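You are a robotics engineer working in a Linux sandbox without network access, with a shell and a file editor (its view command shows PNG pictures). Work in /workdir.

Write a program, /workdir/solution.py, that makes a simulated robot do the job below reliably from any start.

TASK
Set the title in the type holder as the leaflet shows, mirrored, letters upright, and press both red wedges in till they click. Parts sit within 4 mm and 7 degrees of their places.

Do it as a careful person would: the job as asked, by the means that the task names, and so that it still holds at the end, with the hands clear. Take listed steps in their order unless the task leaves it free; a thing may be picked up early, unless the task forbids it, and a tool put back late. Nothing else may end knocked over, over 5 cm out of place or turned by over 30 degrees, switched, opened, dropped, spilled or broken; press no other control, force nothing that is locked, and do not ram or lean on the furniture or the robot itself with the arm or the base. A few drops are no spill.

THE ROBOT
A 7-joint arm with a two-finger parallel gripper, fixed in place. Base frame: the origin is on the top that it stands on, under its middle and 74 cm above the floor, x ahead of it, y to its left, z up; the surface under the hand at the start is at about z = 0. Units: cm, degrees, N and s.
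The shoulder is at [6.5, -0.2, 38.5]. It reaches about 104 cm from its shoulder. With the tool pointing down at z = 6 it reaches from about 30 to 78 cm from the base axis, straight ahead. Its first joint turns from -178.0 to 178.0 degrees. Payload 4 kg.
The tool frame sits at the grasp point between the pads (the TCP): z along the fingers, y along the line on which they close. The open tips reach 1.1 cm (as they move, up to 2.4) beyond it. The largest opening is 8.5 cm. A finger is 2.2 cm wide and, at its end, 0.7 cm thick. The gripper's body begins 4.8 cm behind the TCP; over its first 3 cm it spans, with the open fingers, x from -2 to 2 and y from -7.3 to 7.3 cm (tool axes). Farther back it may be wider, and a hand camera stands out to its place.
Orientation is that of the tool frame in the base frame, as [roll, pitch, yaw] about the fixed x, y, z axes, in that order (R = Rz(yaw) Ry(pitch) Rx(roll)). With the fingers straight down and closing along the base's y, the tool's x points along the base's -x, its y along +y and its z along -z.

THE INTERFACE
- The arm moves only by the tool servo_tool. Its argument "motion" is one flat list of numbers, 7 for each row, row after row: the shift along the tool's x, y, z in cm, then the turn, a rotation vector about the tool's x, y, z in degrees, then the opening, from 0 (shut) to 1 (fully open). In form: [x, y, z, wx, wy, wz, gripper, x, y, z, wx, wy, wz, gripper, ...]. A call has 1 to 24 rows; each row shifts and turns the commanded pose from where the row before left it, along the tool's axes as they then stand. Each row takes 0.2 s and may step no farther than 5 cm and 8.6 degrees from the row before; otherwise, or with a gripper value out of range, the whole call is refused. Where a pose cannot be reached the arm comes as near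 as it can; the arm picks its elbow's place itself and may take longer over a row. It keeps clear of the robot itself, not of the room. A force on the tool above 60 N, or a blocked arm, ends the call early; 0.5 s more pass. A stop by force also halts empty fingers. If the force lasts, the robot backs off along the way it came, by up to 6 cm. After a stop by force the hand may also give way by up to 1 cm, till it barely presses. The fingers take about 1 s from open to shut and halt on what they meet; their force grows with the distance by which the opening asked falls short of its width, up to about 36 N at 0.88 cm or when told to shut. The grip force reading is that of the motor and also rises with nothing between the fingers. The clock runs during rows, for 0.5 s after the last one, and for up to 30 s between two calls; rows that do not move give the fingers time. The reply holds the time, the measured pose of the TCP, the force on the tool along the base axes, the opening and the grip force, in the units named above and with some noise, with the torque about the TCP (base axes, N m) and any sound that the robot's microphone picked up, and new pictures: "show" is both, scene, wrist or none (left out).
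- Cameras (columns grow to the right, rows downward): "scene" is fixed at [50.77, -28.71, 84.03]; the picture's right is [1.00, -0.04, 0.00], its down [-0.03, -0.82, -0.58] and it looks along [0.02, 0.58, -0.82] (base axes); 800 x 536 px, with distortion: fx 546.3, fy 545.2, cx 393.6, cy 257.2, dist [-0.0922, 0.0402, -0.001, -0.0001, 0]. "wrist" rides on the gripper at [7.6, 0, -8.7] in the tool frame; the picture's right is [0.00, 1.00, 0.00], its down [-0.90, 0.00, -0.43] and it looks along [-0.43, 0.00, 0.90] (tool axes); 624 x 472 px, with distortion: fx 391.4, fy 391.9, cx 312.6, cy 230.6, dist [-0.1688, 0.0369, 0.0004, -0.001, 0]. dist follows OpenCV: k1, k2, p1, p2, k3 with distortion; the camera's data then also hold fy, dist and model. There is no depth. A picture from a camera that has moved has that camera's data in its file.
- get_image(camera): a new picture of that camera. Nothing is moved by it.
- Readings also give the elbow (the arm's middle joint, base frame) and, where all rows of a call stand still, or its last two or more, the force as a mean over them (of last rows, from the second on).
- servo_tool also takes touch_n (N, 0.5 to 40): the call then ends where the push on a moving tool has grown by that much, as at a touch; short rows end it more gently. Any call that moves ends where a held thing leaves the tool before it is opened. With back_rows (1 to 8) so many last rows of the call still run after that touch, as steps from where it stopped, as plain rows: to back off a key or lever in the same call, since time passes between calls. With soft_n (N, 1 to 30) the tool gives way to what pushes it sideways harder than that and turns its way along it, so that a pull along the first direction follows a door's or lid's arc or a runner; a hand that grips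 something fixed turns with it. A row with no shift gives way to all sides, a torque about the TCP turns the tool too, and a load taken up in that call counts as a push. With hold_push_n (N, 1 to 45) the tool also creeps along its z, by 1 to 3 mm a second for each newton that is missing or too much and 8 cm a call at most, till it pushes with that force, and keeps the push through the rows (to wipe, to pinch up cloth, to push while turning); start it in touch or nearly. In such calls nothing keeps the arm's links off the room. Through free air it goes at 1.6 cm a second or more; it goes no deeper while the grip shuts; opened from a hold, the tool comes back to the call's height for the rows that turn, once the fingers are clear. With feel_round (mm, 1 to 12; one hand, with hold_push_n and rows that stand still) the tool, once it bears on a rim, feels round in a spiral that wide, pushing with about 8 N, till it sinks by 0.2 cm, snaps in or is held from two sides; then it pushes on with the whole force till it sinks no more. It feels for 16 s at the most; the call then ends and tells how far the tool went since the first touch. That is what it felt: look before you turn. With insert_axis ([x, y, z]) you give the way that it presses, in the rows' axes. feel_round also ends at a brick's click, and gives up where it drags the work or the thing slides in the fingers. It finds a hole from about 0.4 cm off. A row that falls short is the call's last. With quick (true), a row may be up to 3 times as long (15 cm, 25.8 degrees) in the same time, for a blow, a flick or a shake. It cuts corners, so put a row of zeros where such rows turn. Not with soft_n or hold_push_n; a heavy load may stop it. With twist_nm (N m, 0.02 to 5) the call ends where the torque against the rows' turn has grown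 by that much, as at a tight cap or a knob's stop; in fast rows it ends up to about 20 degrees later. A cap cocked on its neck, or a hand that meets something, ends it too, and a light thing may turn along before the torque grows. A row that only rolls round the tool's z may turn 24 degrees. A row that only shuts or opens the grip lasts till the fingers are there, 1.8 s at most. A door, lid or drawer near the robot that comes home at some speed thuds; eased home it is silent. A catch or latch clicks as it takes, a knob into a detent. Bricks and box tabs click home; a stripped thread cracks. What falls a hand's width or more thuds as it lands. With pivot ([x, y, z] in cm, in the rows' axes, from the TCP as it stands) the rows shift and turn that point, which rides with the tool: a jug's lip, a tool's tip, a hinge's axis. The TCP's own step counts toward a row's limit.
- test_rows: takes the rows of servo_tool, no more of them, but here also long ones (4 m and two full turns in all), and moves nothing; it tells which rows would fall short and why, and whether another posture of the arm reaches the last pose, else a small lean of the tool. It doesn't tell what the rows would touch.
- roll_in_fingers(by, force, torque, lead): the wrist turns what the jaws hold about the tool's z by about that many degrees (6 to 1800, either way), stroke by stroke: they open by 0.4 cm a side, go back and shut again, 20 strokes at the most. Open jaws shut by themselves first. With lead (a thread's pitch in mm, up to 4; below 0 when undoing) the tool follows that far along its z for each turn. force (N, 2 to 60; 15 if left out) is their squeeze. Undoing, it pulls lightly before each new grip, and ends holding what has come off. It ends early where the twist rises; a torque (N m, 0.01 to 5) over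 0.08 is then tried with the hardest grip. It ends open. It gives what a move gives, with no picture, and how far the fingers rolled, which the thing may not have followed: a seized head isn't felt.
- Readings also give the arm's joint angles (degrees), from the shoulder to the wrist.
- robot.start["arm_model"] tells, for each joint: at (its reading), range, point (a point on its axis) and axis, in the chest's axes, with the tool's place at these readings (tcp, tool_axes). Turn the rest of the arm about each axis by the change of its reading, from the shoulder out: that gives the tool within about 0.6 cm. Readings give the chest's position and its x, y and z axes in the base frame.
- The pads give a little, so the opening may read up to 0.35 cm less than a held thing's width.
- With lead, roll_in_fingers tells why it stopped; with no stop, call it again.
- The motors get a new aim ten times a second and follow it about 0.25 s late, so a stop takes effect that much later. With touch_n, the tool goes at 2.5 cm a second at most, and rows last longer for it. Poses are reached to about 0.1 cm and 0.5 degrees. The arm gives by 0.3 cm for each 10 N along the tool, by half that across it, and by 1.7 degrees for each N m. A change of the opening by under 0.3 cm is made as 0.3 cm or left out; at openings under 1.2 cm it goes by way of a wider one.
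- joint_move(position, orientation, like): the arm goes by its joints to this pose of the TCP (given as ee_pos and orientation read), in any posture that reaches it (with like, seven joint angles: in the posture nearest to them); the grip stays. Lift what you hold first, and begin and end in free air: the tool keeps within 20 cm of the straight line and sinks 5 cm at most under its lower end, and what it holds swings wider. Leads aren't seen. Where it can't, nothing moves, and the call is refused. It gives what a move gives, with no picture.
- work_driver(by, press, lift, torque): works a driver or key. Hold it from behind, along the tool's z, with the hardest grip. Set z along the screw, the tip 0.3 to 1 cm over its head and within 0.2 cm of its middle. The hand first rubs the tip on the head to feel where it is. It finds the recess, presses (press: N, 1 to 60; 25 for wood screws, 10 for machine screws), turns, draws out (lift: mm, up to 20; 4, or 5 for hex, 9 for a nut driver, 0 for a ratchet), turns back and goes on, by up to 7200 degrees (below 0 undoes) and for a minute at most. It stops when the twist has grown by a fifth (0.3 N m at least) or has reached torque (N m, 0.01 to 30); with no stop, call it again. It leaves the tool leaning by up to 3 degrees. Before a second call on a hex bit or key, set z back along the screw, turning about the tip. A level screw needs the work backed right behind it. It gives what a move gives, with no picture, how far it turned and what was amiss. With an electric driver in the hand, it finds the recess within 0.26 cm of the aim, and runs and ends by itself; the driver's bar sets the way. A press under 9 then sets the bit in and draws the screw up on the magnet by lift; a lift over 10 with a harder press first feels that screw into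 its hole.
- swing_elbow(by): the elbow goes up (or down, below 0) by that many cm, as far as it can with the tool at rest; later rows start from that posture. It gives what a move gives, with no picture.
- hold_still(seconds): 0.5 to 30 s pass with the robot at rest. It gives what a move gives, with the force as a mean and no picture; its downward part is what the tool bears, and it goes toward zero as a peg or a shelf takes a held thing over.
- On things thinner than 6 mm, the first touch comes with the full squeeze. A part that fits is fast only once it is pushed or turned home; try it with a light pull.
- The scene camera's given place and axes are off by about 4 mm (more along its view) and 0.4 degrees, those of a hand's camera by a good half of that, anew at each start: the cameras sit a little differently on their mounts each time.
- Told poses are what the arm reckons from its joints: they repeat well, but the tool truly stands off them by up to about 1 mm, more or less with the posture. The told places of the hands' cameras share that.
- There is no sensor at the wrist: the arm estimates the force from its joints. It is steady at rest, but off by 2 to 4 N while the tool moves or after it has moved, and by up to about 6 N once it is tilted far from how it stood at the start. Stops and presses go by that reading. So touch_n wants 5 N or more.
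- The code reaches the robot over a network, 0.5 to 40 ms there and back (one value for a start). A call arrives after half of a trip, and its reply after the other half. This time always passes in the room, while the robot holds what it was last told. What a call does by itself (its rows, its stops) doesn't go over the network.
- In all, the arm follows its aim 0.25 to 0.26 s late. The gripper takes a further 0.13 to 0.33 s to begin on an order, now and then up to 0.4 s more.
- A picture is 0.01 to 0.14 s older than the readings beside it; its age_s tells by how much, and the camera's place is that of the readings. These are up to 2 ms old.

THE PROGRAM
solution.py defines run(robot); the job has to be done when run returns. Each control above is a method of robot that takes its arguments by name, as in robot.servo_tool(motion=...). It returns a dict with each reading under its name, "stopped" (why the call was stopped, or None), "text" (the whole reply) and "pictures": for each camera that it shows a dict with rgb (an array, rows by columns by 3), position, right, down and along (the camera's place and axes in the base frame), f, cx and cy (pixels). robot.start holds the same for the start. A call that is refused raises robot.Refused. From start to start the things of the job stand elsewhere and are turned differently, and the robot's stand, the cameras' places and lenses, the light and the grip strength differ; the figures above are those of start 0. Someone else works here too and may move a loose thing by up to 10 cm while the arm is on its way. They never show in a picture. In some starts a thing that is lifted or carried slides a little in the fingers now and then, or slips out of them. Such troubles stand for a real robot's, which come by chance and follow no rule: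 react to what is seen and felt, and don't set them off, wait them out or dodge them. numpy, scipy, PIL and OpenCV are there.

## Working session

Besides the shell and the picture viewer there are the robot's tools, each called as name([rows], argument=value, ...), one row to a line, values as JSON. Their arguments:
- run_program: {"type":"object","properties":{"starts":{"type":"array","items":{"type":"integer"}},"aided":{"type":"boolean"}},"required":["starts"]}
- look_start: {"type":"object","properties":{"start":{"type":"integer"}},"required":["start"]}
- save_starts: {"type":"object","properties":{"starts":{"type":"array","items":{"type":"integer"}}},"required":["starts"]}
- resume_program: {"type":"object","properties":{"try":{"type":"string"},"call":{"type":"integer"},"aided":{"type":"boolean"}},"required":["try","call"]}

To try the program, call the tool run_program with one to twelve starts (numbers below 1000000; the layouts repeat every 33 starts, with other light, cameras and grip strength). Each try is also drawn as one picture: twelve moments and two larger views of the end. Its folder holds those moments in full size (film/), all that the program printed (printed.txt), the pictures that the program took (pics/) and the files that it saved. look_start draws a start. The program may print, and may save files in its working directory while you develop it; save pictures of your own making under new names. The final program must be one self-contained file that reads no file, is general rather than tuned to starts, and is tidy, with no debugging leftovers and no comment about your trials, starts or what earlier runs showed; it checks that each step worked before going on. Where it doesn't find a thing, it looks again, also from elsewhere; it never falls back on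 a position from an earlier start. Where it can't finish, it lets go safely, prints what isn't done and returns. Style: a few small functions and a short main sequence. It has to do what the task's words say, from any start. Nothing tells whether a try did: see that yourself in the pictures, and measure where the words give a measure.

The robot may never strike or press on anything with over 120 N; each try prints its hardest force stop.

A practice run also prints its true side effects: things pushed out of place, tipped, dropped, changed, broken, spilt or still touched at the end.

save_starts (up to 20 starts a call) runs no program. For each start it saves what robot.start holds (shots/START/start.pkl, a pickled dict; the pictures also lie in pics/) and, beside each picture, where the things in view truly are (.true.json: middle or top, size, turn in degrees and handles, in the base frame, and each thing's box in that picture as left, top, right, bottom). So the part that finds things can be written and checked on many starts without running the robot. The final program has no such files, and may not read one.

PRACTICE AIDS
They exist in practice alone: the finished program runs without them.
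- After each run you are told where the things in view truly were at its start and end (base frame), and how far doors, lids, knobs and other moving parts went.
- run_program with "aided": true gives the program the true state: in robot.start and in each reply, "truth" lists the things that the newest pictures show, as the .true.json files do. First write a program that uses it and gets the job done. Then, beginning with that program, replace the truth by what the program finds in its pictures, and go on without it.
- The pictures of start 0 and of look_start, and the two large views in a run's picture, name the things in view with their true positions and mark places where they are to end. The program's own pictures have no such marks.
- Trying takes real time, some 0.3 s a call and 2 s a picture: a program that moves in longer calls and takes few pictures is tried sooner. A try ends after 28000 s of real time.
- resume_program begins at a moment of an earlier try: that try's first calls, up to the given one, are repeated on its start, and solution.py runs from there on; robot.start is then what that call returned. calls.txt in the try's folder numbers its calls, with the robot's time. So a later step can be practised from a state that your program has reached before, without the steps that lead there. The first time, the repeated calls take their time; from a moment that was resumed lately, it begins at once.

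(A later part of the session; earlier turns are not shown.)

run_program(starts=[294,242,210,214,248,224,255,282,216,271,64,229], aided=true)

```text
start 294: the program ran to its end; ended at 703 s after 447 calls; force stops 0; side effects: none; picture: runs/028_start294/film.png
truly, at the start (base frame, cm): type holder middle [48.5, -19.4, 1.2], turned 97.0 degrees; letter m type middle [31.6, -12.6, 1.9], turned 5.0 degrees; letter i type middle [32.0, -18.8, 1.9], turned 8.0 degrees; letter n type middle [27.1, -25.2, 1.9], turned 5.0 degrees; letter u type middle [26.8, -19.0, 1.9], turned 6.0 degrees; letter t type middle [21.3, -13.1, 1.9], turned 8.0 degrees; letter e type middle [21.9, -25.5, 1.9], turned -1.0 degrees; letter s type middle [26.5, -12.8, 1.9], turned -1.0 degrees; spacer block middle [69.4, -10.6, 1.8], turned 6.0 degrees; figure two type middle [74.6, -10.4, 1.9], turned 8.0 degrees; figure zero type middle [64.8, -23.3, 1.9], turned 6.0 degrees; figure two type middle [69.7, -16.8, 1.9], turned 5.0 degrees; figure six type middle [64.2, -10.9, 1.9], turned -3.0 degrees; spacer block middle [74.9, -16.6, 1.8], turned -3.0 degrees; locking wedge middle [85.4, -24.8, 0.7], turned -53.0 degrees; locking wedge middle [75.2, -22.8, 2.2], turned 3.0 degrees
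truly, at the end (base frame, cm): type holder middle [48.5, -19.4, 1.2], turned 97.0 degrees; letter m type middle [45.1, -14.4, 2.8], turned 97.0 degrees; letter i type middle [45.4, -16.0, 2.8], turned 97.0 degrees; letter n type middle [45.5, -17.4, 2.8], turned 97.0 degrees; letter u type middle [45.8, -19.2, 2.8], turned 97.0 degrees; letter t type middle [46.0, -20.8, 2.8], turned 97.0 degrees; letter e type middle [46.1, -22.4, 2.8], turned 95.0 degrees; letter s type middle [46.4, -23.8, 2.8], turned 97.0 degrees; spacer block middle [50.1, -14.1, 2.7], turned 97.0 degrees; figure two type middle [50.8, -18.8, 2.8], turned 97.0 degrees; figure zero type middle [50.6, -17.5, 2.8], turned 97.0 degrees; figure two type middle [50.4, -16.2, 2.8], turned 97.0 degrees; figure six type middle [51.0, -20.2, 2.8], turned 97.0 degrees; spacer block middle [51.2, -22.4, 2.7], turned 97.0 degrees; locking wedge middle [51.5, -24.7, 3.1], turned 96.0 degrees; locking wedge middle [46.5, -25.4, 3.1], turned 97.0 degrees

start 242: the program ran to its end; ended at 711 s after 434 calls; force stops 0; side effects: none; picture: runs/028_start242/film.png
truly, at the start (base frame, cm): type holder middle [54.6, 5.9, 1.2], turned 151.0 degrees; letter m type middle [37.6, 1.4, 1.9], turned 34.0 degrees; letter i type middle [40.8, -3.9, 1.9], turned 37.0 degrees; letter n type middle [39.7, -11.9, 1.9], turned 34.0 degrees; letter u type middle [36.4, -6.6, 1.9], turned 35.0 degrees; letter t type middle [28.7, -4.1, 1.9], turned 37.0 degrees; letter e type middle [35.3, -14.6, 1.9], turned 28.0 degrees; letter s type middle [33.1, -1.4, 1.9], turned 28.0 degrees; spacer block middle [69.6, 21.5, 1.8], turned 35.0 degrees; figure two type middle [74.0, 24.2, 1.9],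 turned 37.0 degrees; figure zero type middle [71.8, 8.2, 1.9], turned 35.0 degrees; figure two type middle [72.9, 16.2, 1.9], turned 34.0 degrees; figure six type middle [65.2, 18.7, 1.9], turned 26.0 degrees; spacer block middle [77.3, 19.0, 1.8], turned 26.0 degrees; locking wedge middle [76.2, 10.9, 2.2], turned 32.0 degrees; locking wedge middle [80.6, 13.7, 2.2], turned 32.0 degrees
truly, at the end (base frame, cm): type holder middle [54.6, 5.9, 1.2], turned 151.0 degrees; letter m type middle [48.6, 6.2, 2.8], turned 150.0 degrees; letter i type middle [50.0, 5.4, 2.8], turned 150.0 degrees; letter n type middle [51.2, 4.7, 2.8], turned 150.0 degrees; letter u type middle [52.8, 3.8, 2.8], turned 149.0 degrees; letter t type middle [54.2, 2.9, 2.8], turned 151.0 degrees; letter e type middle [55.6, 2.2, 2.8], turned 151.0 degrees; letter s type middle [56.9, 1.5, 2.8], turned 151.0 degrees; spacer block middle [51.4, 10.4, 2.7], turned 151.0 degrees; figure two type middle [55.5, 8.1, 2.8], turned 151.0 degrees; figure zero type middle [54.3, 8.7, 2.8], turned 151.0 degrees; figure two type middle [53.2, 9.4, 2.8], turned 151.0 degrees; figure six type middle [56.7, 7.4, 2.8], turned 151.0 degrees; spacer block middle [58.6, 6.3, 2.7], turned 151.0 degrees; locking wedge middle [58.2, 0.7, 3.1], turned -30.0 degrees; locking wedge middle [60.7, 5.1, 3.1], turned 150.0 degrees

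start 210: the program ran to its end; ended at 789 s after 503 calls; force stops 0; side effects: none; picture: runs/028_start210/film.png
truly, at the start (base frame, cm): type holder middle [34.7, 42.2, 1.2], turned 161.0 degrees; letter m type middle [22.3, 24.8, 1.9], turned 85.0 degrees; letter i type middle [28.4, 24.0, 1.9], turned 88.0 degrees; letter n type middle [33.9, 18.0, 1.9], turned 85.0 degrees; letter u type middle [27.8, 18.8, 1.9], turned 86.0 degrees; letter t type middle [20.9, 14.5, 1.9], turned 88.0 degrees; letter e type middle [33.2, 12.9, 1.9], turned 79.0 degrees; letter s type middle [21.6, 19.6, 1.9], turned 79.0 degrees; spacer block middle [27.2, 62.3, 1.8], turned 86.0 degrees; figure two type middle [27.8, 67.4, 1.9], turned 88.0 degrees; figure zero type middle [38.8, 55.5, 1.9], turned 86.0 degrees; figure two type middle [33.3, 61.5, 1.9], turned 85.0 degrees; figure six type middle [26.5, 57.1, 1.9], turned 77.0 degrees; spacer block middle [34.0, 66.6, 1.8], turned 77.0 degrees; locking wedge middle [39.5, 60.7, 2.2], turned 83.0 degrees; locking wedge middle [39.9, 74.8, 0.7], turned 159.0 degrees
truly, at the end (base frame, cm): type holder middle [34.7, 42.2, 1.2], turned 161.0 degrees; letter m type middle [28.8, 41.5, 2.8], turned 161.0 degrees; letter i type middle [30.3, 41.0, 2.8], turned 161.0 degrees; letter n type middle [31.6, 40.5, 2.8], turned 161.0 degrees; letter u type middle [33.3, 39.9, 2.8], turned 161.0 degrees; letter t type middle [34.9, 39.3, 2.8], turned 160.0 degrees; letter e type middle [36.4, 38.8, 2.8], turned 160.0 degrees; letter s type middle [37.7, 38.3, 2.8], turned 160.0 degrees; spacer block middle [30.7, 46.0, 2.7], turned 161.0 degrees; figure two type middle [35.2, 44.5, 2.8], turned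 161.0 degrees; figure zero type middle [33.9, 44.9, 2.8], turned 161.0 degrees; figure two type middle [32.7, 45.4, 2.8], turned 161.0 degrees; figure six type middle [36.5, 44.0, 2.8], turned 161.0 degrees; spacer block middle [38.6, 43.3, 2.7], turned 161.0 degrees; locking wedge middle [39.2, 37.8, 3.1], turned 160.0 degrees; locking wedge middle [40.8, 42.5, 3.1], turned 161.0 degrees

start 214: the program ran to its end; ended at 1170 s after 684 calls; force stops 0; side effects: none; picture: runs/028_start214/film.png
truly, at the start (base frame, cm): type holder middle [52.8, 5.4, 1.2], turned -145.0 degrees; letter m type middle [36.0, -0.5, 1.9], turned 34.0 degrees; letter i type middle [39.2, -5.8, 1.9], turned 37.0 degrees; letter n type middle [38.1, -13.8, 1.9], turned 34.0 degrees; letter u type middle [34.8, -8.5, 1.9], turned 35.0 degrees; letter t type middle [27.1, -6.0, 1.9], turned 37.0 degrees; letter e type middle [33.6, -16.5, 1.9], turned 28.0 degrees; letter s type middle [31.6, -3.2, 1.9], turned 28.0 degrees; spacer block middle [68.2, 19.3, 1.8], turned 35.0 degrees; figure two type middle [72.6, 22.0, 1.9], turned 37.0 degrees; figure zero type middle [70.2, 6.0, 1.9], turned 35.0 degrees; figure two type middle [71.4, 14.0, 1.9], turned 34.0 degrees; figure six type middle [63.7, 16.6, 1.9], turned 26.0 degrees; spacer block middle [75.8, 16.8, 1.8], turned 26.0 degrees; locking wedge middle [91.7, 12.4, 0.7], turned -158.0 degrees; locking wedge middle [86.3, 18.5, 0.7], turned 61.0 degrees
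truly, at the end (base frame, cm): type holder middle [52.8, 5.4, 1.2], turned -145.0 degrees; letter m type middle [49.9, 0.2, 2.8], turned -145.0 degrees; letter i type middle [51.2, 1.1, 2.8], turned -145.0 degrees; letter n type middle [52.4, 1.9, 2.8], turned 35.0 degrees; letter u type middle [53.8, 2.9, 2.8], turned -145.0 degrees; letter t type middle [55.2, 3.8, 2.8], turned -145.0 degrees; letter e type middle [56.5, 4.7, 2.8], turned -146.0 degrees; letter s type middle [57.7, 5.6, 2.8], turned -146.0 degrees; spacer block middle [47.4, 4.5, 2.7], turned 35.0 degrees; figure two type middle [51.3, 7.2, 2.8], turned -146.0 degrees; figure zero type middle [50.1, 6.5, 2.8], turned -145.0 degrees; figure two type middle [49.0, 5.7, 2.8], turned -145.0 degrees; figure six type middle [52.4, 8.0, 2.8], turned -146.0 degrees; spacer block middle [54.2, 9.2, 2.7], turned -146.0 degrees; locking wedge middle [56.1, 10.6, 3.1], turned -146.0 degrees; locking wedge middle [59.0, 6.5, 3.1], turned -145.0 degrees

start 248: the program ran to its end; ended at 773 s after 495 calls; force stops 0; side effects: none; picture: runs/028_start248/film.png
truly, at the start (base frame, cm): type holder middle [50.1, 16.6, 1.2], turned 136.0 degrees; letter m type middle [30.4, 12.4, 1.9], turned 50.0 degrees; letter i type middle [35.0, 8.2, 1.9], turned 53.0 degrees; letter n type middle [36.0, 0.2, 1.9], turned 50.0 degrees; letter u type middle [31.5, 4.4, 1.9], turned 51.0 degrees; letter t type middle [23.4, 4.7, 1.9], turned 53.0 degrees; letter e type middle [32.5, -3.6, 1.9], turned 44.0 degrees; letter s type middle [26.9, 8.5, 1.9], turned 44.0 degrees; spacer block middle [55.8, 40.4, 1.8], turned 51.0 degrees; figure two type middle [59.3, 44.2, 1.9], turned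 53.0 degrees; figure zero type middle [61.5, 28.2, 1.9], turned 51.0 degrees; figure two type middle [60.4, 36.2, 1.9], turned 50.0 degrees; figure six type middle [52.3, 36.5, 1.9], turned 42.0 degrees; spacer block middle [63.9, 40.1, 1.8], turned 42.0 degrees; locking wedge middle [65.0, 32.0, 2.2], turned 48.0 degrees; locking wedge middle [76.8, 43.5, 0.7], turned 152.0 degrees
truly, at the end (base frame, cm): type holder middle [50.1, 16.6, 1.2], turned 136.0 degrees; letter m type middle [44.4, 18.4, 2.8], turned 136.0 degrees; letter i type middle [45.5, 17.3, 2.8], turned 136.0 degrees; letter n type middle [46.6, 16.3, 2.8], turned 136.0 degrees; letter u type middle [47.8, 15.0, 2.8], turned 136.0 degrees; letter t type middle [49.0, 13.8, 2.8], turned 136.0 degrees; letter e type middle [50.2, 12.8, 2.8], turned 134.0 degrees; letter s type middle [51.3, 11.7, 2.8], turned 136.0 degrees; spacer block middle [48.2, 21.7, 2.7], turned 136.0 degrees; figure two type middle [51.6, 18.4, 2.8], turned 136.0 degrees; figure zero type middle [50.6, 19.3, 2.8], turned 136.0 degrees; figure two type middle [49.7, 20.3, 2.8], turned 136.0 degrees; figure six type middle [52.6, 17.4, 2.8], turned 136.0 degrees; spacer block middle [54.2, 15.9, 2.7], turned 136.0 degrees; locking wedge middle [52.3, 10.7, 3.1], turned 136.0 degrees; locking wedge middle [55.8, 14.3, 3.1], turned -44.0 degrees

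start 224: the program ran to its end; ended at 953 s after 565 calls; force stops 0; side effects: none; picture: runs/028_start224/film.png
truly, at the start (base frame, cm): type holder middle [32.2, 44.9, 1.2], turned -49.0 degrees; letter m type middle [21.5, 28.3, 1.9], turned 92.0 degrees; letter i type middle [27.7, 28.3, 1.9], turned 95.0 degrees; letter n type middle [33.9, 23.1, 1.9], turned 92.0 degrees; letter u type middle [27.7, 23.1, 1.9], turned 93.0 degrees; letter t type middle [21.4, 17.9, 1.9], turned 95.0 degrees; letter e type middle [33.8, 17.9, 1.9], turned 86.0 degrees; letter s type middle [21.5, 23.1, 1.9], turned 86.0 degrees; spacer block middle [21.7, 66.1, 1.8], turned 93.0 degrees; figure two type middle [21.7, 71.3, 1.9], turned 95.0 degrees; figure zero type middle [34.0, 60.9, 1.9], turned 93.0 degrees; figure two type middle [27.9, 66.1, 1.9], turned 92.0 degrees; figure six type middle [21.6, 60.9, 1.9], turned 84.0 degrees; spacer block middle [27.9, 71.3, 1.8], turned 84.0 degrees; locking wedge middle [34.1, 66.1, 2.2], turned 90.0 degrees; locking wedge middle [40.1, 75.9, 0.7], turned -6.0 degrees
truly, at the end (base frame, cm): type holder middle [32.2, 44.9, 1.2], turned -49.0 degrees; letter m type middle [37.7, 42.6, 2.8], turned -49.0 degrees; letter i type middle [36.7, 43.8, 2.8], turned -49.0 degrees; letter n type middle [35.7, 44.9, 2.8], turned -49.0 degrees; letter u type middle [34.6, 46.2, 2.8], turned -49.0 degrees; letter t type middle [33.5, 47.5, 2.8], turned -49.0 degrees; letter e type middle [32.5, 48.6, 2.8], turned -49.0 degrees; letter s type middle [31.5, 49.7, 2.8], turned -50.0 degrees; spacer block middle [33.7, 39.6, 2.7], turned -49.0 degrees; figure two type middle [30.6, 43.2, 2.8], turned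 -49.0 degrees; figure zero type middle [31.5, 42.2, 2.8], turned -49.0 degrees; figure two type middle [32.3, 41.1, 2.8], turned -49.0 degrees; figure six type middle [29.7, 44.2, 2.8], turned -49.0 degrees; locking wedge middle [30.5, 51.0, 3.1], turned -49.0 degrees; locking wedge middle [26.7, 47.7, 3.1], turned 131.0 degrees; figure five type middle [27.8, 60.9, 1.9], turned 86.0 degrees

start 255: the program ran to its end; ended at 873 s after 523 calls; force stops 0; side effects: none; picture: runs/028_start255/film.png
truly, at the start (base frame, cm): type holder middle [44.5, 23.1, 1.2], turned -124.0 degrees; letter m type middle [29.2, 35.3, 1.9], turned 2.0 degrees; letter i type middle [29.2, 29.1, 1.9], turned 5.0 degrees; letter n type middle [24.0, 22.9, 1.9], turned 2.0 degrees; letter u type middle [24.0, 29.1, 1.9], turned 3.0 degrees; letter t type middle [18.8, 35.3, 1.9], turned 5.0 degrees; letter e type middle [18.8, 22.9, 1.9], turned -4.0 degrees; letter s type middle [24.0, 35.3, 1.9], turned -4.0 degrees; spacer block middle [67.0, 35.3, 1.8], turned 3.0 degrees; figure two type middle [72.2, 35.3, 1.9], turned 5.0 degrees; figure zero type middle [61.8, 22.9, 1.9], turned 3.0 degrees; figure two type middle [67.0, 29.1, 1.9], turned 2.0 degrees; figure six type middle [61.8, 35.3, 1.9], turned -6.0 degrees; spacer block middle [72.2, 29.1, 1.8], turned -6.0 degrees; locking wedge middle [67.0, 22.9, 2.2], turned 0.0 degrees; locking wedge middle [79.9, 18.7, 0.7], turned -27.0 degrees
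truly, at the end (base frame, cm): type holder middle [44.5, 23.1, 1.2], turned -124.0 degrees; letter m type middle [43.7, 17.2, 2.8], turned -124.0 degrees; letter i type middle [44.6, 18.5, 2.8], turned -124.0 degrees; letter n type middle [45.4, 19.7, 2.8], turned -124.0 degrees; letter u type middle [46.4, 21.2, 2.8], turned -124.0 degrees; letter t type middle [47.3, 22.6, 2.8], turned -123.0 degrees; letter e type middle [48.2, 23.9, 2.8], turned -123.0 degrees; letter s type middle [49.0, 25.0, 2.8], turned -124.0 degrees; spacer block middle [39.8, 20.3, 2.7], turned -124.0 degrees; figure two type middle [42.5, 24.3, 2.8], turned -124.0 degrees; figure zero type middle [41.7, 23.1, 2.8], turned -124.0 degrees; figure two type middle [40.9, 22.1, 2.8], turned -124.0 degrees; figure six type middle [43.2, 25.4, 2.8], turned -124.0 degrees; spacer block middle [44.5, 27.3, 2.7], turned -124.0 degrees; locking wedge middle [49.9, 26.4, 3.1], turned 57.0 degrees; locking wedge middle [45.7, 29.1, 3.1], turned -124.0 degrees

start 282: the program ran to its end; ended at 1242 s after 719 calls; force stops 0; side effects: none; picture: runs/028_start282/film.png
truly, at the start (base frame, cm): type holder middle [38.5, 31.3, 1.2], turned -105.0 degrees; letter m type middle [27.8, 19.5, 1.9], turned 61.0 degrees; letter i type middle [33.1, 16.3, 1.9], turned 64.0 degrees; letter n type middle [35.8, 8.7, 1.9], turned 61.0 degrees; letter u type middle [30.5, 11.9, 1.9], turned 62.0 degrees; letter t type middle [22.5, 10.5, 1.9], turned 64.0 degrees; letter e type middle [33.2, 4.2, 1.9], turned 55.0 degrees; letter s type middle [25.2, 15.0, 1.9], turned 55.0 degrees; spacer block middle [47.0, 52.1, 1.8], turned 62.0 degrees; figure two type middle [49.6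, 56.5, 1.9], turned 64.0 degrees; figure zero type middle [55.0, 41.3, 1.9], turned 62.0 degrees; figure two type middle [52.3, 48.9, 1.9], turned 61.0 degrees; figure six type middle [44.3, 47.6, 1.9], turned 53.0 degrees; spacer block middle [55.0, 53.4, 1.8], turned 53.0 degrees; locking wedge middle [68.5, 57.7, 0.7], turned -56.0 degrees; locking wedge middle [66.1, 53.2, 0.7], turned -12.0 degrees
truly, at the end (base frame, cm): type holder middle [38.5, 31.3, 1.2], turned -105.0 degrees; letter m type middle [39.7, 25.4, 2.8], turned -105.0 degrees; letter i type middle [40.2, 27.0, 2.8], turned -105.0 degrees; letter n type middle [40.6, 28.3, 2.8], turned -105.0 degrees; letter u type middle [41.0, 30.1, 2.8], turned -105.0 degrees; letter t type middle [41.4, 31.7, 2.8], turned -105.0 degrees; letter e type middle [41.8, 33.2, 2.8], turned -105.0 degrees; letter s type middle [42.2, 34.6, 2.8], turned -105.0 degrees; spacer block middle [35.0, 27.1, 2.7], turned 75.0 degrees; figure two type middle [36.2, 31.6, 2.8], turned -105.0 degrees; figure zero type middle [35.9, 30.3, 2.8], turned -105.0 degrees; figure two type middle [35.5, 29.1, 2.8], turned -105.0 degrees; figure six type middle [36.6, 33.0, 2.8], turned -105.0 degrees; spacer block middle [37.1, 35.1, 2.7], turned -105.0 degrees; locking wedge middle [37.8, 37.4, 3.1], turned 75.0 degrees; locking wedge middle [42.6, 36.1, 3.1], turned -105.0 degrees

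start 216: the program ran to its end; ended at 927 s after 543 calls; force stops 0; side effects: none; picture: runs/028_start216/film.png
truly, at the start (base frame, cm): type holder middle [38.5, 31.3, 1.2], turned -105.0 degrees; letter m type middle [27.8, 19.5, 1.9], turned 61.0 degrees; letter i type middle [33.1, 16.3, 1.9], turned 64.0 degrees; letter n type middle [35.8, 8.7, 1.9], turned 61.0 degrees; letter u type middle [30.5, 11.9, 1.9], turned 62.0 degrees; letter t type middle [22.5, 10.5, 1.9], turned 64.0 degrees; letter e type middle [33.2, 4.2, 1.9], turned 55.0 degrees; letter s type middle [25.2, 15.0, 1.9], turned 55.0 degrees; spacer block middle [47.0, 52.0, 1.8], turned 62.0 degrees; figure two type middle [49.6, 56.5, 1.9], turned 64.0 degrees; figure zero type middle [55.0, 41.3, 1.9], turned 62.0 degrees; figure two type middle [52.3, 48.9, 1.9], turned 61.0 degrees; figure six type middle [44.4, 47.6, 1.9], turned 53.0 degrees; spacer block middle [55.0, 53.4, 1.8], turned 53.0 degrees; locking wedge middle [68.5, 57.7, 0.7], turned -56.0 degrees; locking wedge middle [66.1, 53.2, 0.7], turned -12.0 degrees
truly, at the end (base frame, cm): type holder middle [38.5, 31.3, 1.2], turned -105.0 degrees; letter m type middle [39.8, 25.4, 2.8], turned -105.0 degrees; letter i type middle [40.1, 27.0, 2.8], turned -105.0 degrees; letter n type middle [40.6, 28.3, 2.8], turned -105.0 degrees; letter u type middle [41.0, 30.1, 2.8], turned -104.0 degrees; letter t type middle [41.5, 31.7, 2.8], turned -105.0 degrees; letter e type middle [41.8, 33.2, 2.8], turned -105.0 degrees; letter s type middle [42.2, 34.6, 2.8], turned -104.0 degrees; spacer block middle [35.0, 27.1, 2.7], turned 75.0 degrees; figure two type middle [36.3, 31.6, 2.8],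 turned -105.0 degrees; figure zero type middle [35.9, 30.3, 2.8], turned -105.0 degrees; figure two type middle [35.5, 29.0, 2.8], turned -105.0 degrees; figure six type middle [36.6, 33.0, 2.8], turned -105.0 degrees; spacer block middle [37.1, 35.1, 2.7], turned -105.0 degrees; locking wedge middle [37.8, 37.4, 3.1], turned 75.0 degrees; locking wedge middle [42.6, 36.1, 3.1], turned -104.0 degrees

start 271: the program ran to its end; ended at 1016 s after 600 calls; force stops 0; side effects: none; picture: runs/028_start271/film.png
truly, at the start (base frame, cm): type holder middle [47.6, -17.1, 1.2], turned 136.0 degrees; letter m type middle [31.7, -9.9, 1.9], turned 3.0 degrees; letter i type middle [31.8, -16.1, 1.9], turned 6.0 degrees; letter n type middle [26.8, -22.4, 1.9], turned 3.0 degrees; letter u type middle [26.6, -16.2, 1.9], turned 4.0 degrees; letter t type middle [21.3, -10.1, 1.9], turned 6.0 degrees; letter e type middle [21.6, -22.5, 1.9], turned -3.0 degrees; letter s type middle [26.5, -10.0, 1.9], turned -3.0 degrees; spacer block middle [69.5, -9.2, 1.8], turned 4.0 degrees; figure two type middle [74.7, -9.1, 1.9], turned 6.0 degrees; figure zero type middle [64.6, -21.7, 1.9], turned 4.0 degrees; figure two type middle [69.6, -15.4, 1.9], turned 3.0 degrees; figure six type middle [64.3, -9.3, 1.9], turned -5.0 degrees; spacer block middle [74.8, -15.3, 1.8], turned -5.0 degrees; locking wedge middle [84.1, -27.0, 0.7], turned -110.0 degrees; locking wedge middle [82.9, -20.5, 0.7], turned 115.0 degrees
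truly, at the end (base frame, cm): type holder middle [47.6, -17.1, 1.2], turned 136.0 degrees; letter m type middle [41.9, -15.3, 2.8], turned 136.0 degrees; letter i type middle [43.0, -16.4, 2.8], turned 137.0 degrees; letter n type middle [44.0, -17.4, 2.8], turned 137.0 degrees; letter u type middle [45.3, -18.7, 2.8], turned 137.0 degrees; letter t type middle [46.5, -19.8, 2.8], turned 137.0 degrees; letter e type middle [47.6, -20.9, 2.8], turned 137.0 degrees; letter s type middle [48.7, -21.9, 2.8], turned 136.0 degrees; spacer block middle [45.5, -12.0, 2.7], turned -44.0 degrees; figure two type middle [49.0, -15.2, 2.8], turned 136.0 degrees; figure zero type middle [48.0, -14.3, 2.8], turned 136.0 degrees; figure two type middle [47.0, -13.4, 2.8], turned 136.0 degrees; figure six type middle [50.0, -16.2, 2.8], turned 136.0 degrees; spacer block middle [51.6, -17.7, 2.7], turned -44.0 degrees; locking wedge middle [53.3, -19.3, 3.1], turned -44.0 degrees; locking wedge middle [49.8, -23.0, 3.1], turned 136.0 degrees

start 64: the program ran to its end; ended at 1052 s after 676 calls; force stops 0; side effects: none; picture: runs/028_start64/film.png
truly, at the start (base frame, cm): type holder middle [33.4, 8.6, 1.2], turned -118.0 degrees; letter m type middle [40.0, 24.0, 1.9], turned -97.0 degrees; letter i type middle [33.9, 24.9, 1.9], turned -94.0 degrees; letter n type middle [28.6, 31.0, 1.9], turned -97.0 degrees; letter u type middle [34.7, 30.1, 1.9], turned -96.0 degrees; letter t type middle [41.6, 34.2, 1.9], turned -94.0 degrees; letter e type middle [29.4, 36.2, 1.9], turned -103.0 degrees; letter s type middle [40.8, 29.1, 1.9], turned -103.0 degrees; spacer block middle [34.0, -13.4, 1.8], turned -96.0 degrees; figure two type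 middle [33.2, -18.5, 1.9], turned -94.0 degrees; figure zero type middle [22.6, -6.3, 1.9], turned -96.0 degrees; figure two type middle [27.9, -12.4, 1.9], turned -97.0 degrees; figure six type middle [34.9, -8.2, 1.9], turned -105.0 degrees; spacer block middle [27.1, -17.5, 1.8], turned -105.0 degrees; locking wedge middle [21.8, -11.4, 2.2], turned -99.0 degrees; locking wedge middle [21.7, -24.3, 0.7], turned -19.0 degrees
truly, at the end (base frame, cm): type holder middle [33.4, 8.6, 1.2], turned -118.0 degrees; letter m type middle [33.3, 2.6, 2.8], turned -118.0 degrees; letter i type middle [34.1, 4.0, 2.8], turned -118.0 degrees; letter n type middle [34.7, 5.3, 2.8], turned -118.0 degrees; letter u type middle [35.6, 6.9, 2.8], turned -118.0 degrees; letter t type middle [36.3, 8.3, 2.8], turned -118.0 degrees; letter e type middle [37.1, 9.7, 2.8], turned -118.0 degrees; letter s type middle [37.7, 11.0, 2.8], turned -118.0 degrees; spacer block middle [29.1, 5.2, 2.7], turned -118.0 degrees; figure two type middle [31.3, 9.4, 2.8], turned -118.0 degrees; figure zero type middle [30.6, 8.3, 2.8], turned -118.0 degrees; figure two type middle [30.0, 7.1, 2.8], turned -118.0 degrees; figure six type middle [31.9, 10.7, 2.8], turned -118.0 degrees; spacer block middle [33.0, 12.7, 2.7], turned 62.0 degrees; locking wedge middle [38.4, 12.4, 3.1], turned 62.0 degrees; locking wedge middle [34.0, 14.7, 3.1], turned -117.0 degrees

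start 229: the program ran to its end; ended at 921 s after 551 calls; force stops 0; side effects: none; picture: runs/028_start229/film.png
truly, at the start (base frame, cm): type holder middle [33.4, 8.6, 1.2], turned -118.0 degrees; letter m type middle [40.0, 24.0, 1.9], turned -97.0 degrees; letter i type middle [33.9, 24.9, 1.9], turned -94.0 degrees; letter n type middle [28.6, 31.0, 1.9], turned -97.0 degrees; letter u type middle [34.7, 30.1, 1.9], turned -96.0 degrees; letter t type middle [41.6, 34.2, 1.9], turned -94.0 degrees; letter e type middle [29.4, 36.2, 1.9], turned -103.0 degrees; letter s type middle [40.8, 29.1, 1.9], turned -103.0 degrees; spacer block middle [34.0, -13.4, 1.8], turned -96.0 degrees; figure two type middle [33.2, -18.5, 1.9], turned -94.0 degrees; figure zero type middle [22.6, -6.3, 1.9], turned -96.0 degrees; figure two type middle [27.9, -12.4, 1.9], turned -97.0 degrees; figure six type middle [34.9, -8.2, 1.9], turned -105.0 degrees; spacer block middle [27.1, -17.5, 1.8], turned -105.0 degrees; locking wedge middle [21.8, -11.4, 2.2], turned -99.0 degrees; locking wedge middle [21.7, -24.3, 0.7], turned -19.0 degrees
truly, at the end (base frame, cm): type holder middle [33.4, 8.6, 1.2], turned -118.0 degrees; letter m type middle [33.3, 2.6, 2.8], turned -118.0 degrees; letter i type middle [34.0, 4.0, 2.8], turned -118.0 degrees; letter n type middle [34.7, 5.3, 2.8], turned -118.0 degrees; letter u type middle [35.5, 6.9, 2.8], turned -118.0 degrees; letter t type middle [36.4, 8.4, 2.8], turned -118.0 degrees; letter e type middle [37.0, 9.7, 2.8], turned -118.0 degrees; letter s type middle [37.7, 11.0, 2.8], turned -118.0 degrees; spacer block middle [29.1, 5.2, 2.7], turned -118.0 degrees; figure two type middle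 [31.2, 9.4, 2.8], turned -118.0 degrees; figure zero type middle [30.6, 8.2, 2.8], turned -118.0 degrees; figure two type middle [30.0, 7.1, 2.8], turned -118.0 degrees; figure six type middle [31.9, 10.7, 2.8], turned -118.0 degrees; spacer block middle [32.9, 12.6, 2.7], turned 62.0 degrees; locking wedge middle [38.4, 12.4, 3.1], turned 62.0 degrees; locking wedge middle [34.0, 14.7, 3.1], turned -117.0 degrees
```

```bash
cd /workdir; python dev/an.py 028 | cut -c1-170
```

```text
== 028_start210
  268 v29 PRINT E: it slipped out of the fingers 
  641 v70 PRINT wedge: it slipped out of the fingers 
  789 v89 END real 1965s [] unwinds 1 lowest elbow 39.3 
== 028_start214
  200 v20 PRINT N: the fingers did not close on it 
  349 v35 insert T known=True off[-0.49 0.02 -0. ] J[ -8 52 9 128 53 -46 -7] 74s 
  970 v91 PRINT wedge: it slipped out of the fingers 
  1170 v114 END real 2750s [] unwinds 4 lowest elbow 33.61 
== 028_start216
  89 v13 note wedge (65.70 53.34 2.10 y146 up[-1.0, 0.0, -0.0]) headed=False fit 0.72 TRUE d[ 0.4 -0.14 -1.4 ] y-12 t90  
  368 v35 refit confirm wedge 0.82 d[ 0. -1.16] 0.0 TRUE d[-0.03 1.12 -1.4 ] y-12 t90  
  377 v35 PRINT wedge: the fingers did not close on it 
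  391 v38 refit confirm wedge 0.17 d[ 0. -0.35] -0.0 TRUE d[ 2.85 4.61 -0. ] y-56 t90  
  927 v90 END real 2313s [] unwinds 2 lowest elbow 35.7 
== 028_start224
  224 v23 PRINT U: the fingers did not close on it 
  289 v30 PRINT T: it slipped out of the fingers 
  648 v65 PRINT 2: it slipped out of the fingers 
  954 v97 END real 2338s [] unwinds 2 lowest elbow 33.31 
== 028_start229
  484 v51 refit confirm spacer 0.81 d[0.01 0.04] -0.3 TRUE d[0.12 0.35 0.05] y-118 t0  
  540 v55 PRINT 0: it slipped out of the fingers 
  921 v90 END real 2240s [] unwinds 3 lowest elbow 38.89 
== 028_start242
  478 v47 refit confirm 0 0.04 d[0.94 0.36] -5.1 TRUE d[ 0.2 2.06 -0. ] y35 t0  
  478 v47 PRINT 0: it is no longer where it was 
  670 v68 refit confirm spacer 0.71 d[-0. -0.02] 0.7 TRUE d[-0.03 0.02 0.05] y151 t0  
  711 v74 END real 1789s [] unwinds 1 lowest elbow 46.3 
== 028_start248
  231 v25 insert U known=True off[-0.27 0.02 -0. ] J[ 56 49 22 116 43 19 53] 49s 
  773 v84 END real 2018s [] unwinds 1 lowest elbow 40.1 
== 028_start255
  373 v43 insert E known=True off[-0.37 -0. -0. ] J[ 1 53 -15 131 32 -35 18] 59s 
  687 v74 refit confirm spacer 0.14 d[-0.38 -0.3 ] 4.0 TRUE d[-0.77 5.31 0.05] y-5 t0  
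  687 v74 PRINT spacer: it is no longer where it was 
  873 v96 END real 2131s [] unwinds 1 lowest elbow 40.7 
== 028_start271
  1016 v110 END real 2438s [] unwinds 3 lowest elbow 35.49 
== 028_start282
  316 v31 refit confirm M 0.74 d[-0.01 -0.02] -0.3 TRUE d[ 0.02 -0. 0. ] y-105 t0  
  370 v38 PRINT E: it slipped out of the fingers 
  506 v54 PRINT wedge: the fingers met something 
  528 v58 refit confirm wedge 0.95 d[-0.08 0. ] 0.0 TRUE d[ 0.28 0.07 -0.2 ] y-12 t90  
  925 v92 PRINT 6: it slipped out of the fingers 
  936 v95 note 6 (37.26 35.95 2.51 y166 up[0.48, 0.88, 0.03]) headed=True fit 1.09 TRUE d[ 0.14 -0.05 -0.31] y-37 t90  
  946 v96 refit confirm 6 0.52 d[-0.02 0.01] -0.0 TRUE d[ 0.08 -0.18 -0.31] y-37 t90  
  946 v96 PRINT 6: it is no longer where it was 
  960 v99 note 6 (37.30 35.90 2.42 y-19 up[0.93, -0.37, 0.02]) headed=True fit 1.27 TRUE d[ 0.1 -0. -0.22] y-37 t90  
  970 v100 refit confirm 6 0.72 d[-0.05 -0.13] 0.0 TRUE d[ 0.27 0.12 -0.22] y-37 t90  
  1242 v129 END real 2911s [] unwinds 2 lowest elbow 33.7 
== 028_start294
  703 v77 END real 1848s [] unwinds 1 lowest elbow 38.11 
== 028_start64
  717 v67 PRINT wedge: it found no way there; nothing moved 
  767 v76 note wedge (16.43 -7.85 0.90 y148 up[-0.0, -1.0, -0.0]) headed=True fit 0.73 TRUE d[6.77 0.35 7.5 ] y83 t180  
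  782 v77 refit confirm wedge 0.40 d[-0.35 0. ] -0.0 TRUE d[ 7.08 -0.14 1.3 ] y84 t180  
  782 v77 PRINT wedge: it is no longer where it was 
  889 v84 PRINT wedge: the arm cannot rise from where it is 
  1011 v97 refit confirm 2 0.73 d[0.05 0.01] 1.3 TRUE d[-0.05 -0.01 0. ] y-118 t0  
  1052 v103 END real 2617s [] unwinds 6 lowest elbow 24.61 
```

View /workdir/runs/028_start224/film.png

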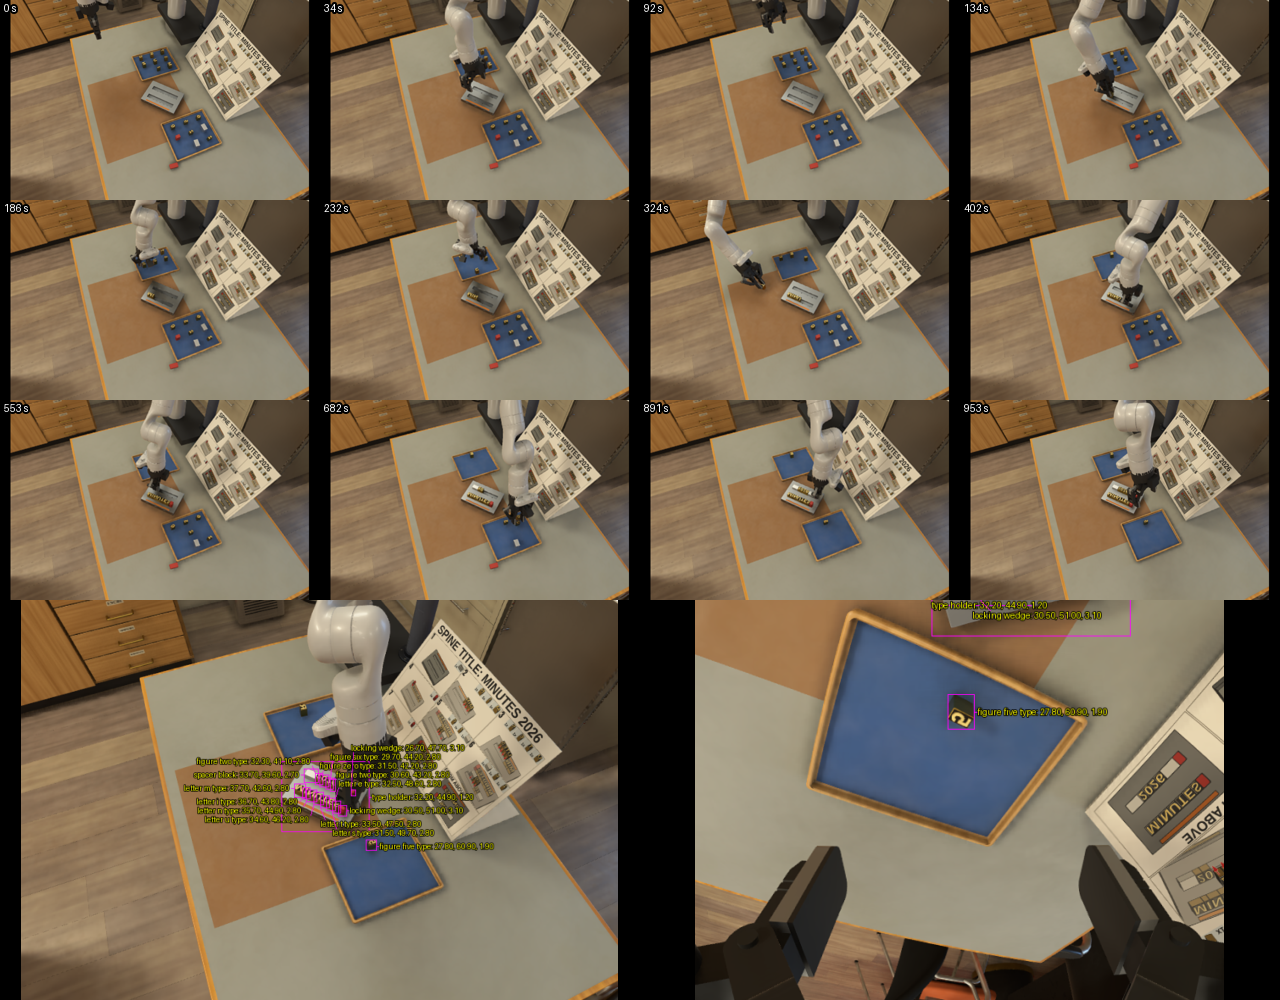

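```bash
cd /workdir && grep -E "^\[ *(6[89][0-9]|7[0-9][0-9]|8[0-9][0-9]|9[0-4][0-9]) " runs/028_start64/log.txt | grep -v "refit confirm [MINUTES]\|nobox" | sed -E 's/can_follow NO .*(\[[^]]*\])\] from/NO \1 from/; s/ +/ /g' | awk '{k=$1" "$2" "$3" "$4" "$5; if(k!=p)print; p=k}' | cut -c1-170 | head -60
```

```text
[ 698 v66] refit confirm spacer 1.05 d[ 0.04 -0.03] 0.3 TRUE d[-0.03 0.06 0.05] y62 t0 
[ 698 v66] insert spacer known=True off[ 0.04 -0.03 -0. ] J[174 -85 102 110 70 100 -41] 68s
[ 698 v66] plan_grasp wedge None 
[ 706 v67] refit confirm wedge 1.57 d[-0. -0.06] 0.0 TRUE d[-0.08 0.05 -0. ] y-19 t90 
[ 715 v67] pick wedge w1.79 J[114 -54 151 110 40 59 -11] 30s
[ 715 v67] NO [16.0, 43.0, 10.0, -12.0, -30.0] from [ 23. -25. 10. -19. -30.] J[114.1, -53.8, 151.0, 109.8, 40.3, 59.4, -10.6] 
[ 717 v67] PRINT wedge: it found no way there; nothing moved
[ 717 v67] NO [16.0, 43.0, 10.0, -12.0, -30.0] from [ 23. -25. 36. -20. -30.] J[104.8, -26.3, 138.0, 97.2, 23.3, 93.8, 7.3] 
[ 718 v67] NO [16.0, 43.0, 10.0, -12.0, -30.0] from [ 23. -25. 36. -20. -30.] J[104.8, -26.3, 138.0, 97.2, 23.3, 93.8, 7.3] 
[ 719 v67] NO [16.0, 43.0, 10.0, -12.0, -30.0] from [ 23. -25. 36. -20. -30.] J[104.8, -26.3, 138.0, 97.2, 23.3, 93.8, 7.3] 
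[ 732 v70] survey [ 21.68 -24.26] r8 lost: ['wedge'] 40s
[ 748 v73] survey [ 21.68 -24.26] r14 lost: ['wedge'] 46s
[ 767 v76] note wedge (16.43 -7.85 0.90 y148 up[-0.0, -1.0, -0.0]) headed=True fit 0.73 TRUE d[6.77 0.35 7.5 ] y83 t180 
[ 767 v76] survey [ 22.51 -12.47] r8 lost: [] 57s
[ 767 v76] plan_grasp wedge None 
[ 782 v77] refit confirm wedge 0.40 d[-0.35 0. ] -0.0 TRUE d[ 7.08 -0.14 1.3 ] y84 t180 
[ 782 v77] pick RAISED it is no longer where it was
[ 782 v77] PRINT wedge: it is no longer where it was
[ 793 v77] unwind 75 18s
[ 793 v77] NO [18.0, 43.0, 10.0, 60.0, -160.0] from [19. 46. 36. 75. -0.] J[73.1, 25.6, -2.7, 82.0, 1.4, 72.6, -1.2] 
[ 793 v77] put_down RAISED there is no way to that place
[ 793 v77] NO [18.0, 43.0, 10.0, 60.0, -160.0] from [19. 46. 36. 75. -0.] J[73.1, 25.6, -2.7, 82.0, 1.4, 72.6, -1.2] 
[ 795 v77] unwind 75 
[ 795 v77] NO [18.0, 43.0, 10.0, 60.0, -160.0] from [19. 46. 36. 75. 0.] J[72.7, 25.4, -2.8, 82.4, 1.0, 72.1, -0.9] 
[ 795 v77] put_down RAISED there is no way to that place
[ 795 v77] NO [18.0, 43.0, 10.0, 60.0, -160.0] from [19. 46. 36. 75. 0.] J[72.7, 25.4, -2.8, 82.4, 1.0, 72.1, -0.9] 
[ 797 v77] unwind 75 
[ 797 v77] NO [18.0, 43.0, 10.0, 60.0, -160.0] from [19. 46. 36. 75. -0.] J[73.0, 25.6, -2.7, 82.0, 1.4, 72.6, -1.2] 
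[ 797 v77] put_down RAISED there is no way to that place
[ 811 v80] note wedge (23.48 -8.79 2.20 y83 up[0.0, 0.0, -1.0]) headed=False fit 1.44 TRUE d[-0.08 -0.01 0. ] y84 t180 
[ 811 v80] survey [16.43 -7.85] r8 lost: [] 24s
[ 811 v80] plan_grasp wedge w1.8+1.4 held[-0.1 0. 2.48] [ 23. -11. 4. 83. 60.] -> [ 17. 43. 3. -12. -30.] 3s
[ 811 v80] NO [22.0, -22.0, 10.0, 83.0, 60.0] from [ 20. -3. 10. -127. 45.] J[44.8, 56.7, 23.4, 133.1, 0.8, 33.6, -152.0] 8s
[ 827 v80] unwind -54 17s
[ 834 v81] refit confirm wedge 1.63 d[-0.03 -0.03] -0.8 TRUE d[-0.05 0.02 -0. ] y84 t180 
[ 846 v81] pick wedge w1.79 J[-87 69 -25 111 -4 58 153] 59s
[ 871 v81] put_down wedge (15.20 42.84 0.83 y168 up[-1.0, -0.0, 0.0]) 57s
[ 882 v84] note wedge (15.12 42.90 0.70 y168 up[-1.0, 0.0, 0.0]) headed=True fit 1.43 TRUE d[-0.02 -0. -0. ] y168 t90 
[ 882 v84] survey [15.2 42.84] r8 lost: [] 21s
[ 882 v84] plan_grasp wedge w1.8+1.4 held[-0.2 0. 2.58] [ 14. 43. 3. 168. -30.] -> [ 16. 41. 3. 123. 60.] 
[ 882 v84] NO [10.0, 44.0, 10.0, 168.0, -30.0] from [ 12. 43. 10. 183. -15.] J[-79.1, -45.6, -162.7, 111.1, 6.5, 23.6, 88.3] 3s
[ 887 v84] go RAISED the arm fell short of its aim
[ 888 v84] go RAISED the arm fell short of its aim
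[ 889 v84] go RAISED the arm fell short of its aim
[ 889 v84] unwind RAISED the arm cannot rise from where it is
[ 889 v84] pick RAISED the arm cannot rise from where it is
[ 889 v84] PRINT wedge: the arm cannot rise from where it is
[ 900 v87] note wedge (15.12 42.90 0.70 y167 up[-1.0, 0.0, 0.0]) headed=False fit 1.44 TRUE d[-0.02 0. 0. ] y168 t90 
[ 900 v87] survey [15.12 42.9 ] r8 lost: [] 21s
[ 900 v87] plan_grasp wedge w1.8+1.4 held[-0.2 -0. 2.58] [ 14. 43. 3. 167. -30.] -> [ 16. 41. 3. 123. 60.] 
[ 900 v87] NO [10.0, 44.0, 10.0, 167.0, -30.0] from [ 18. 42. 10. -27. -15.] J[-90.3, -53.0, -135.7, 110.5, -67.9, 54.1, -30.2] 
[ 904 v87] go RAISED the arm fell short of its aim
[ 919 v87] unwind 85 24s
[ 922 v88] refit confirm wedge 1.63 d[ 0. -0.04] -0.0 TRUE d[ 0.08 -0.06 0. ] y168 t90 
[ 931 v88] pick wedge w1.79 J[ 97 52 -3 101 42 49 34] 50s
[ 947 v88] put_down wedge (15.27 42.86 1.81 y123 up) 34s
```

```bash
cd /workdir && grep -E "^\[ *(1[89][0-9]|2[01][0-9]) " runs/028_start214/log.txt | sed -E 's/ +/ /g' | cut -c1-150| grep -E " N|PRINT"; grep -E "^\[ *(2[0-3][0-9]) " runs/028_start224/log.txt | sed -E 's/ +/ /g' | cut -c1-150| grep -E " U|PRINT";  grep -E "^\[ *(4[89][0-9]|5[0-4][0-9]|[0-9][0-9]) " runs/028_start282/log.txt | sed -E 's/ +/ /g' | cut -c1-150| grep -E "wedge |PRINT|touch"
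```

```text
[ 184 v19] plan_grasp N w1.8+1.4 held[-0.6 -0. 2.38] [ 38. -14. 4. -146. 0.] -> [53. 2. 5. 35. 0.] 
[ 192 v20] refit confirm N 1.04 d[0.02 0.05] -0.3 TRUE d[ 0.02 -0.02 0. ] y34 t0 
[ 200 v20] PRINT N: the fingers did not close on it
[ 214 v23] note N (38.07 -6.20 1.90 y-148 up) headed=True fit 0.94 TRUE d[-0.07 -0.1 -0. ] y32 t0 
[ 214 v23] plan_grasp N w1.8+1.4 held[-0.6 0. 2.38] [39. -6. 4. 32. 0.] -> [53. 2. 5. 35. 0.] 
[ 208 v22] plan_grasp U w1.8+1.4 held[ 0.5 -0. 2.38] [28. 23. 4. 93. 0.] -> [ 34. 47. 5. -49. -0.] 
[ 215 v23] refit confirm U 1.05 d[-0. 0.02] 0.3 TRUE d[0.03 0.05 0. ] y93 t0 
[ 224 v23] PRINT U: the fingers did not close on it
[ 237 v26] note U (29.11 29.33 1.90 y94 up) headed=True fit 0.97 TRUE d[-0.01 0.07 0. ] y94 t0 
[ 237 v26] plan_grasp U w1.8+1.4 held[0.5 0. 2.38] [29. 29. 4. 94. 0.] -> [ 34. 47. 5. -49. 0.] 
[ 56 v10] nobox wedge 0.25 (48.09 41.60 2.30 y-120 up[0.0, 1.0, 0.0]) TRUE d[18.01 11.6 -1.6 ] y-12 t90
[ 56 v10] nobox wedge 0.25 (48.08 41.61 2.30 y-120 up[0.0, 1.0, 0.0]) TRUE d[18.02 11.59 -1.6 ] y-12 t90
[ 97 v13] nobox wedge 0.30 (39.24 16.22 2.10 y150 up[-1.0, 0.0, 0.0]) TRUE d[26.86 36.98 -1.4 ] y-12 t90
[ 97 v13] nobox wedge 0.30 (39.23 16.23 2.10 y150 up[-1.0, -0.0, 0.0]) TRUE d[26.87 36.97 -1.4 ] y-12 t90
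[ 489 v53] note wedge (66.08 53.19 0.90 y77 up[-0.0, 1.0, -0.0]) headed=False fit 1.10 TRUE d[ 0.02 0.01 -0.2 ] y-12 t90 
[ 489 v53] plan_grasp wedge w1.4+1.4 held[-1.4 0. 1.18] [ 66. 53. 3. -13. 40.] -> [ 54. 25. 3. -62. 40.] 5s
[ 501 v54] refit confirm wedge 0.94 d[-0.11 -0. ] 0.0 TRUE d[ 0.25 0.07 -0.2 ] y-12 t90 
[ 506 v54] go touch 1.23 above F[0.5, 1.3, 1.0] 8s
[ 506 v54] PRINT wedge: the fingers met something
[ 516 v57] note wedge (66.04 53.16 0.90 y77 up[0.0, -1.0, 0.0]) headed=False fit 1.17 TRUE d[ 0.06 0.04 -0.2 ] y-12 t90 
[ 516 v57] plan_grasp wedge w1.4+1.4 held[-1.4 -0. 1.18] [ 66. 53. 3. -13. 40.] -> [ 54. 25. 3. -62. 40.] 5s
[ 528 v58] refit confirm wedge 0.95 d[-0.08 0. ] 0.0 TRUE d[ 0.28 0.07 -0.2 ] y-12 t90 
[ 537 v58] pick wedge w1.80 J[ 59 80 18 34 24 54 -82] 42s
[ 549 v58] put_down wedge (53.46 25.11 1.08 y28 up[0.0, -1.0, 0.0]) 30s
```

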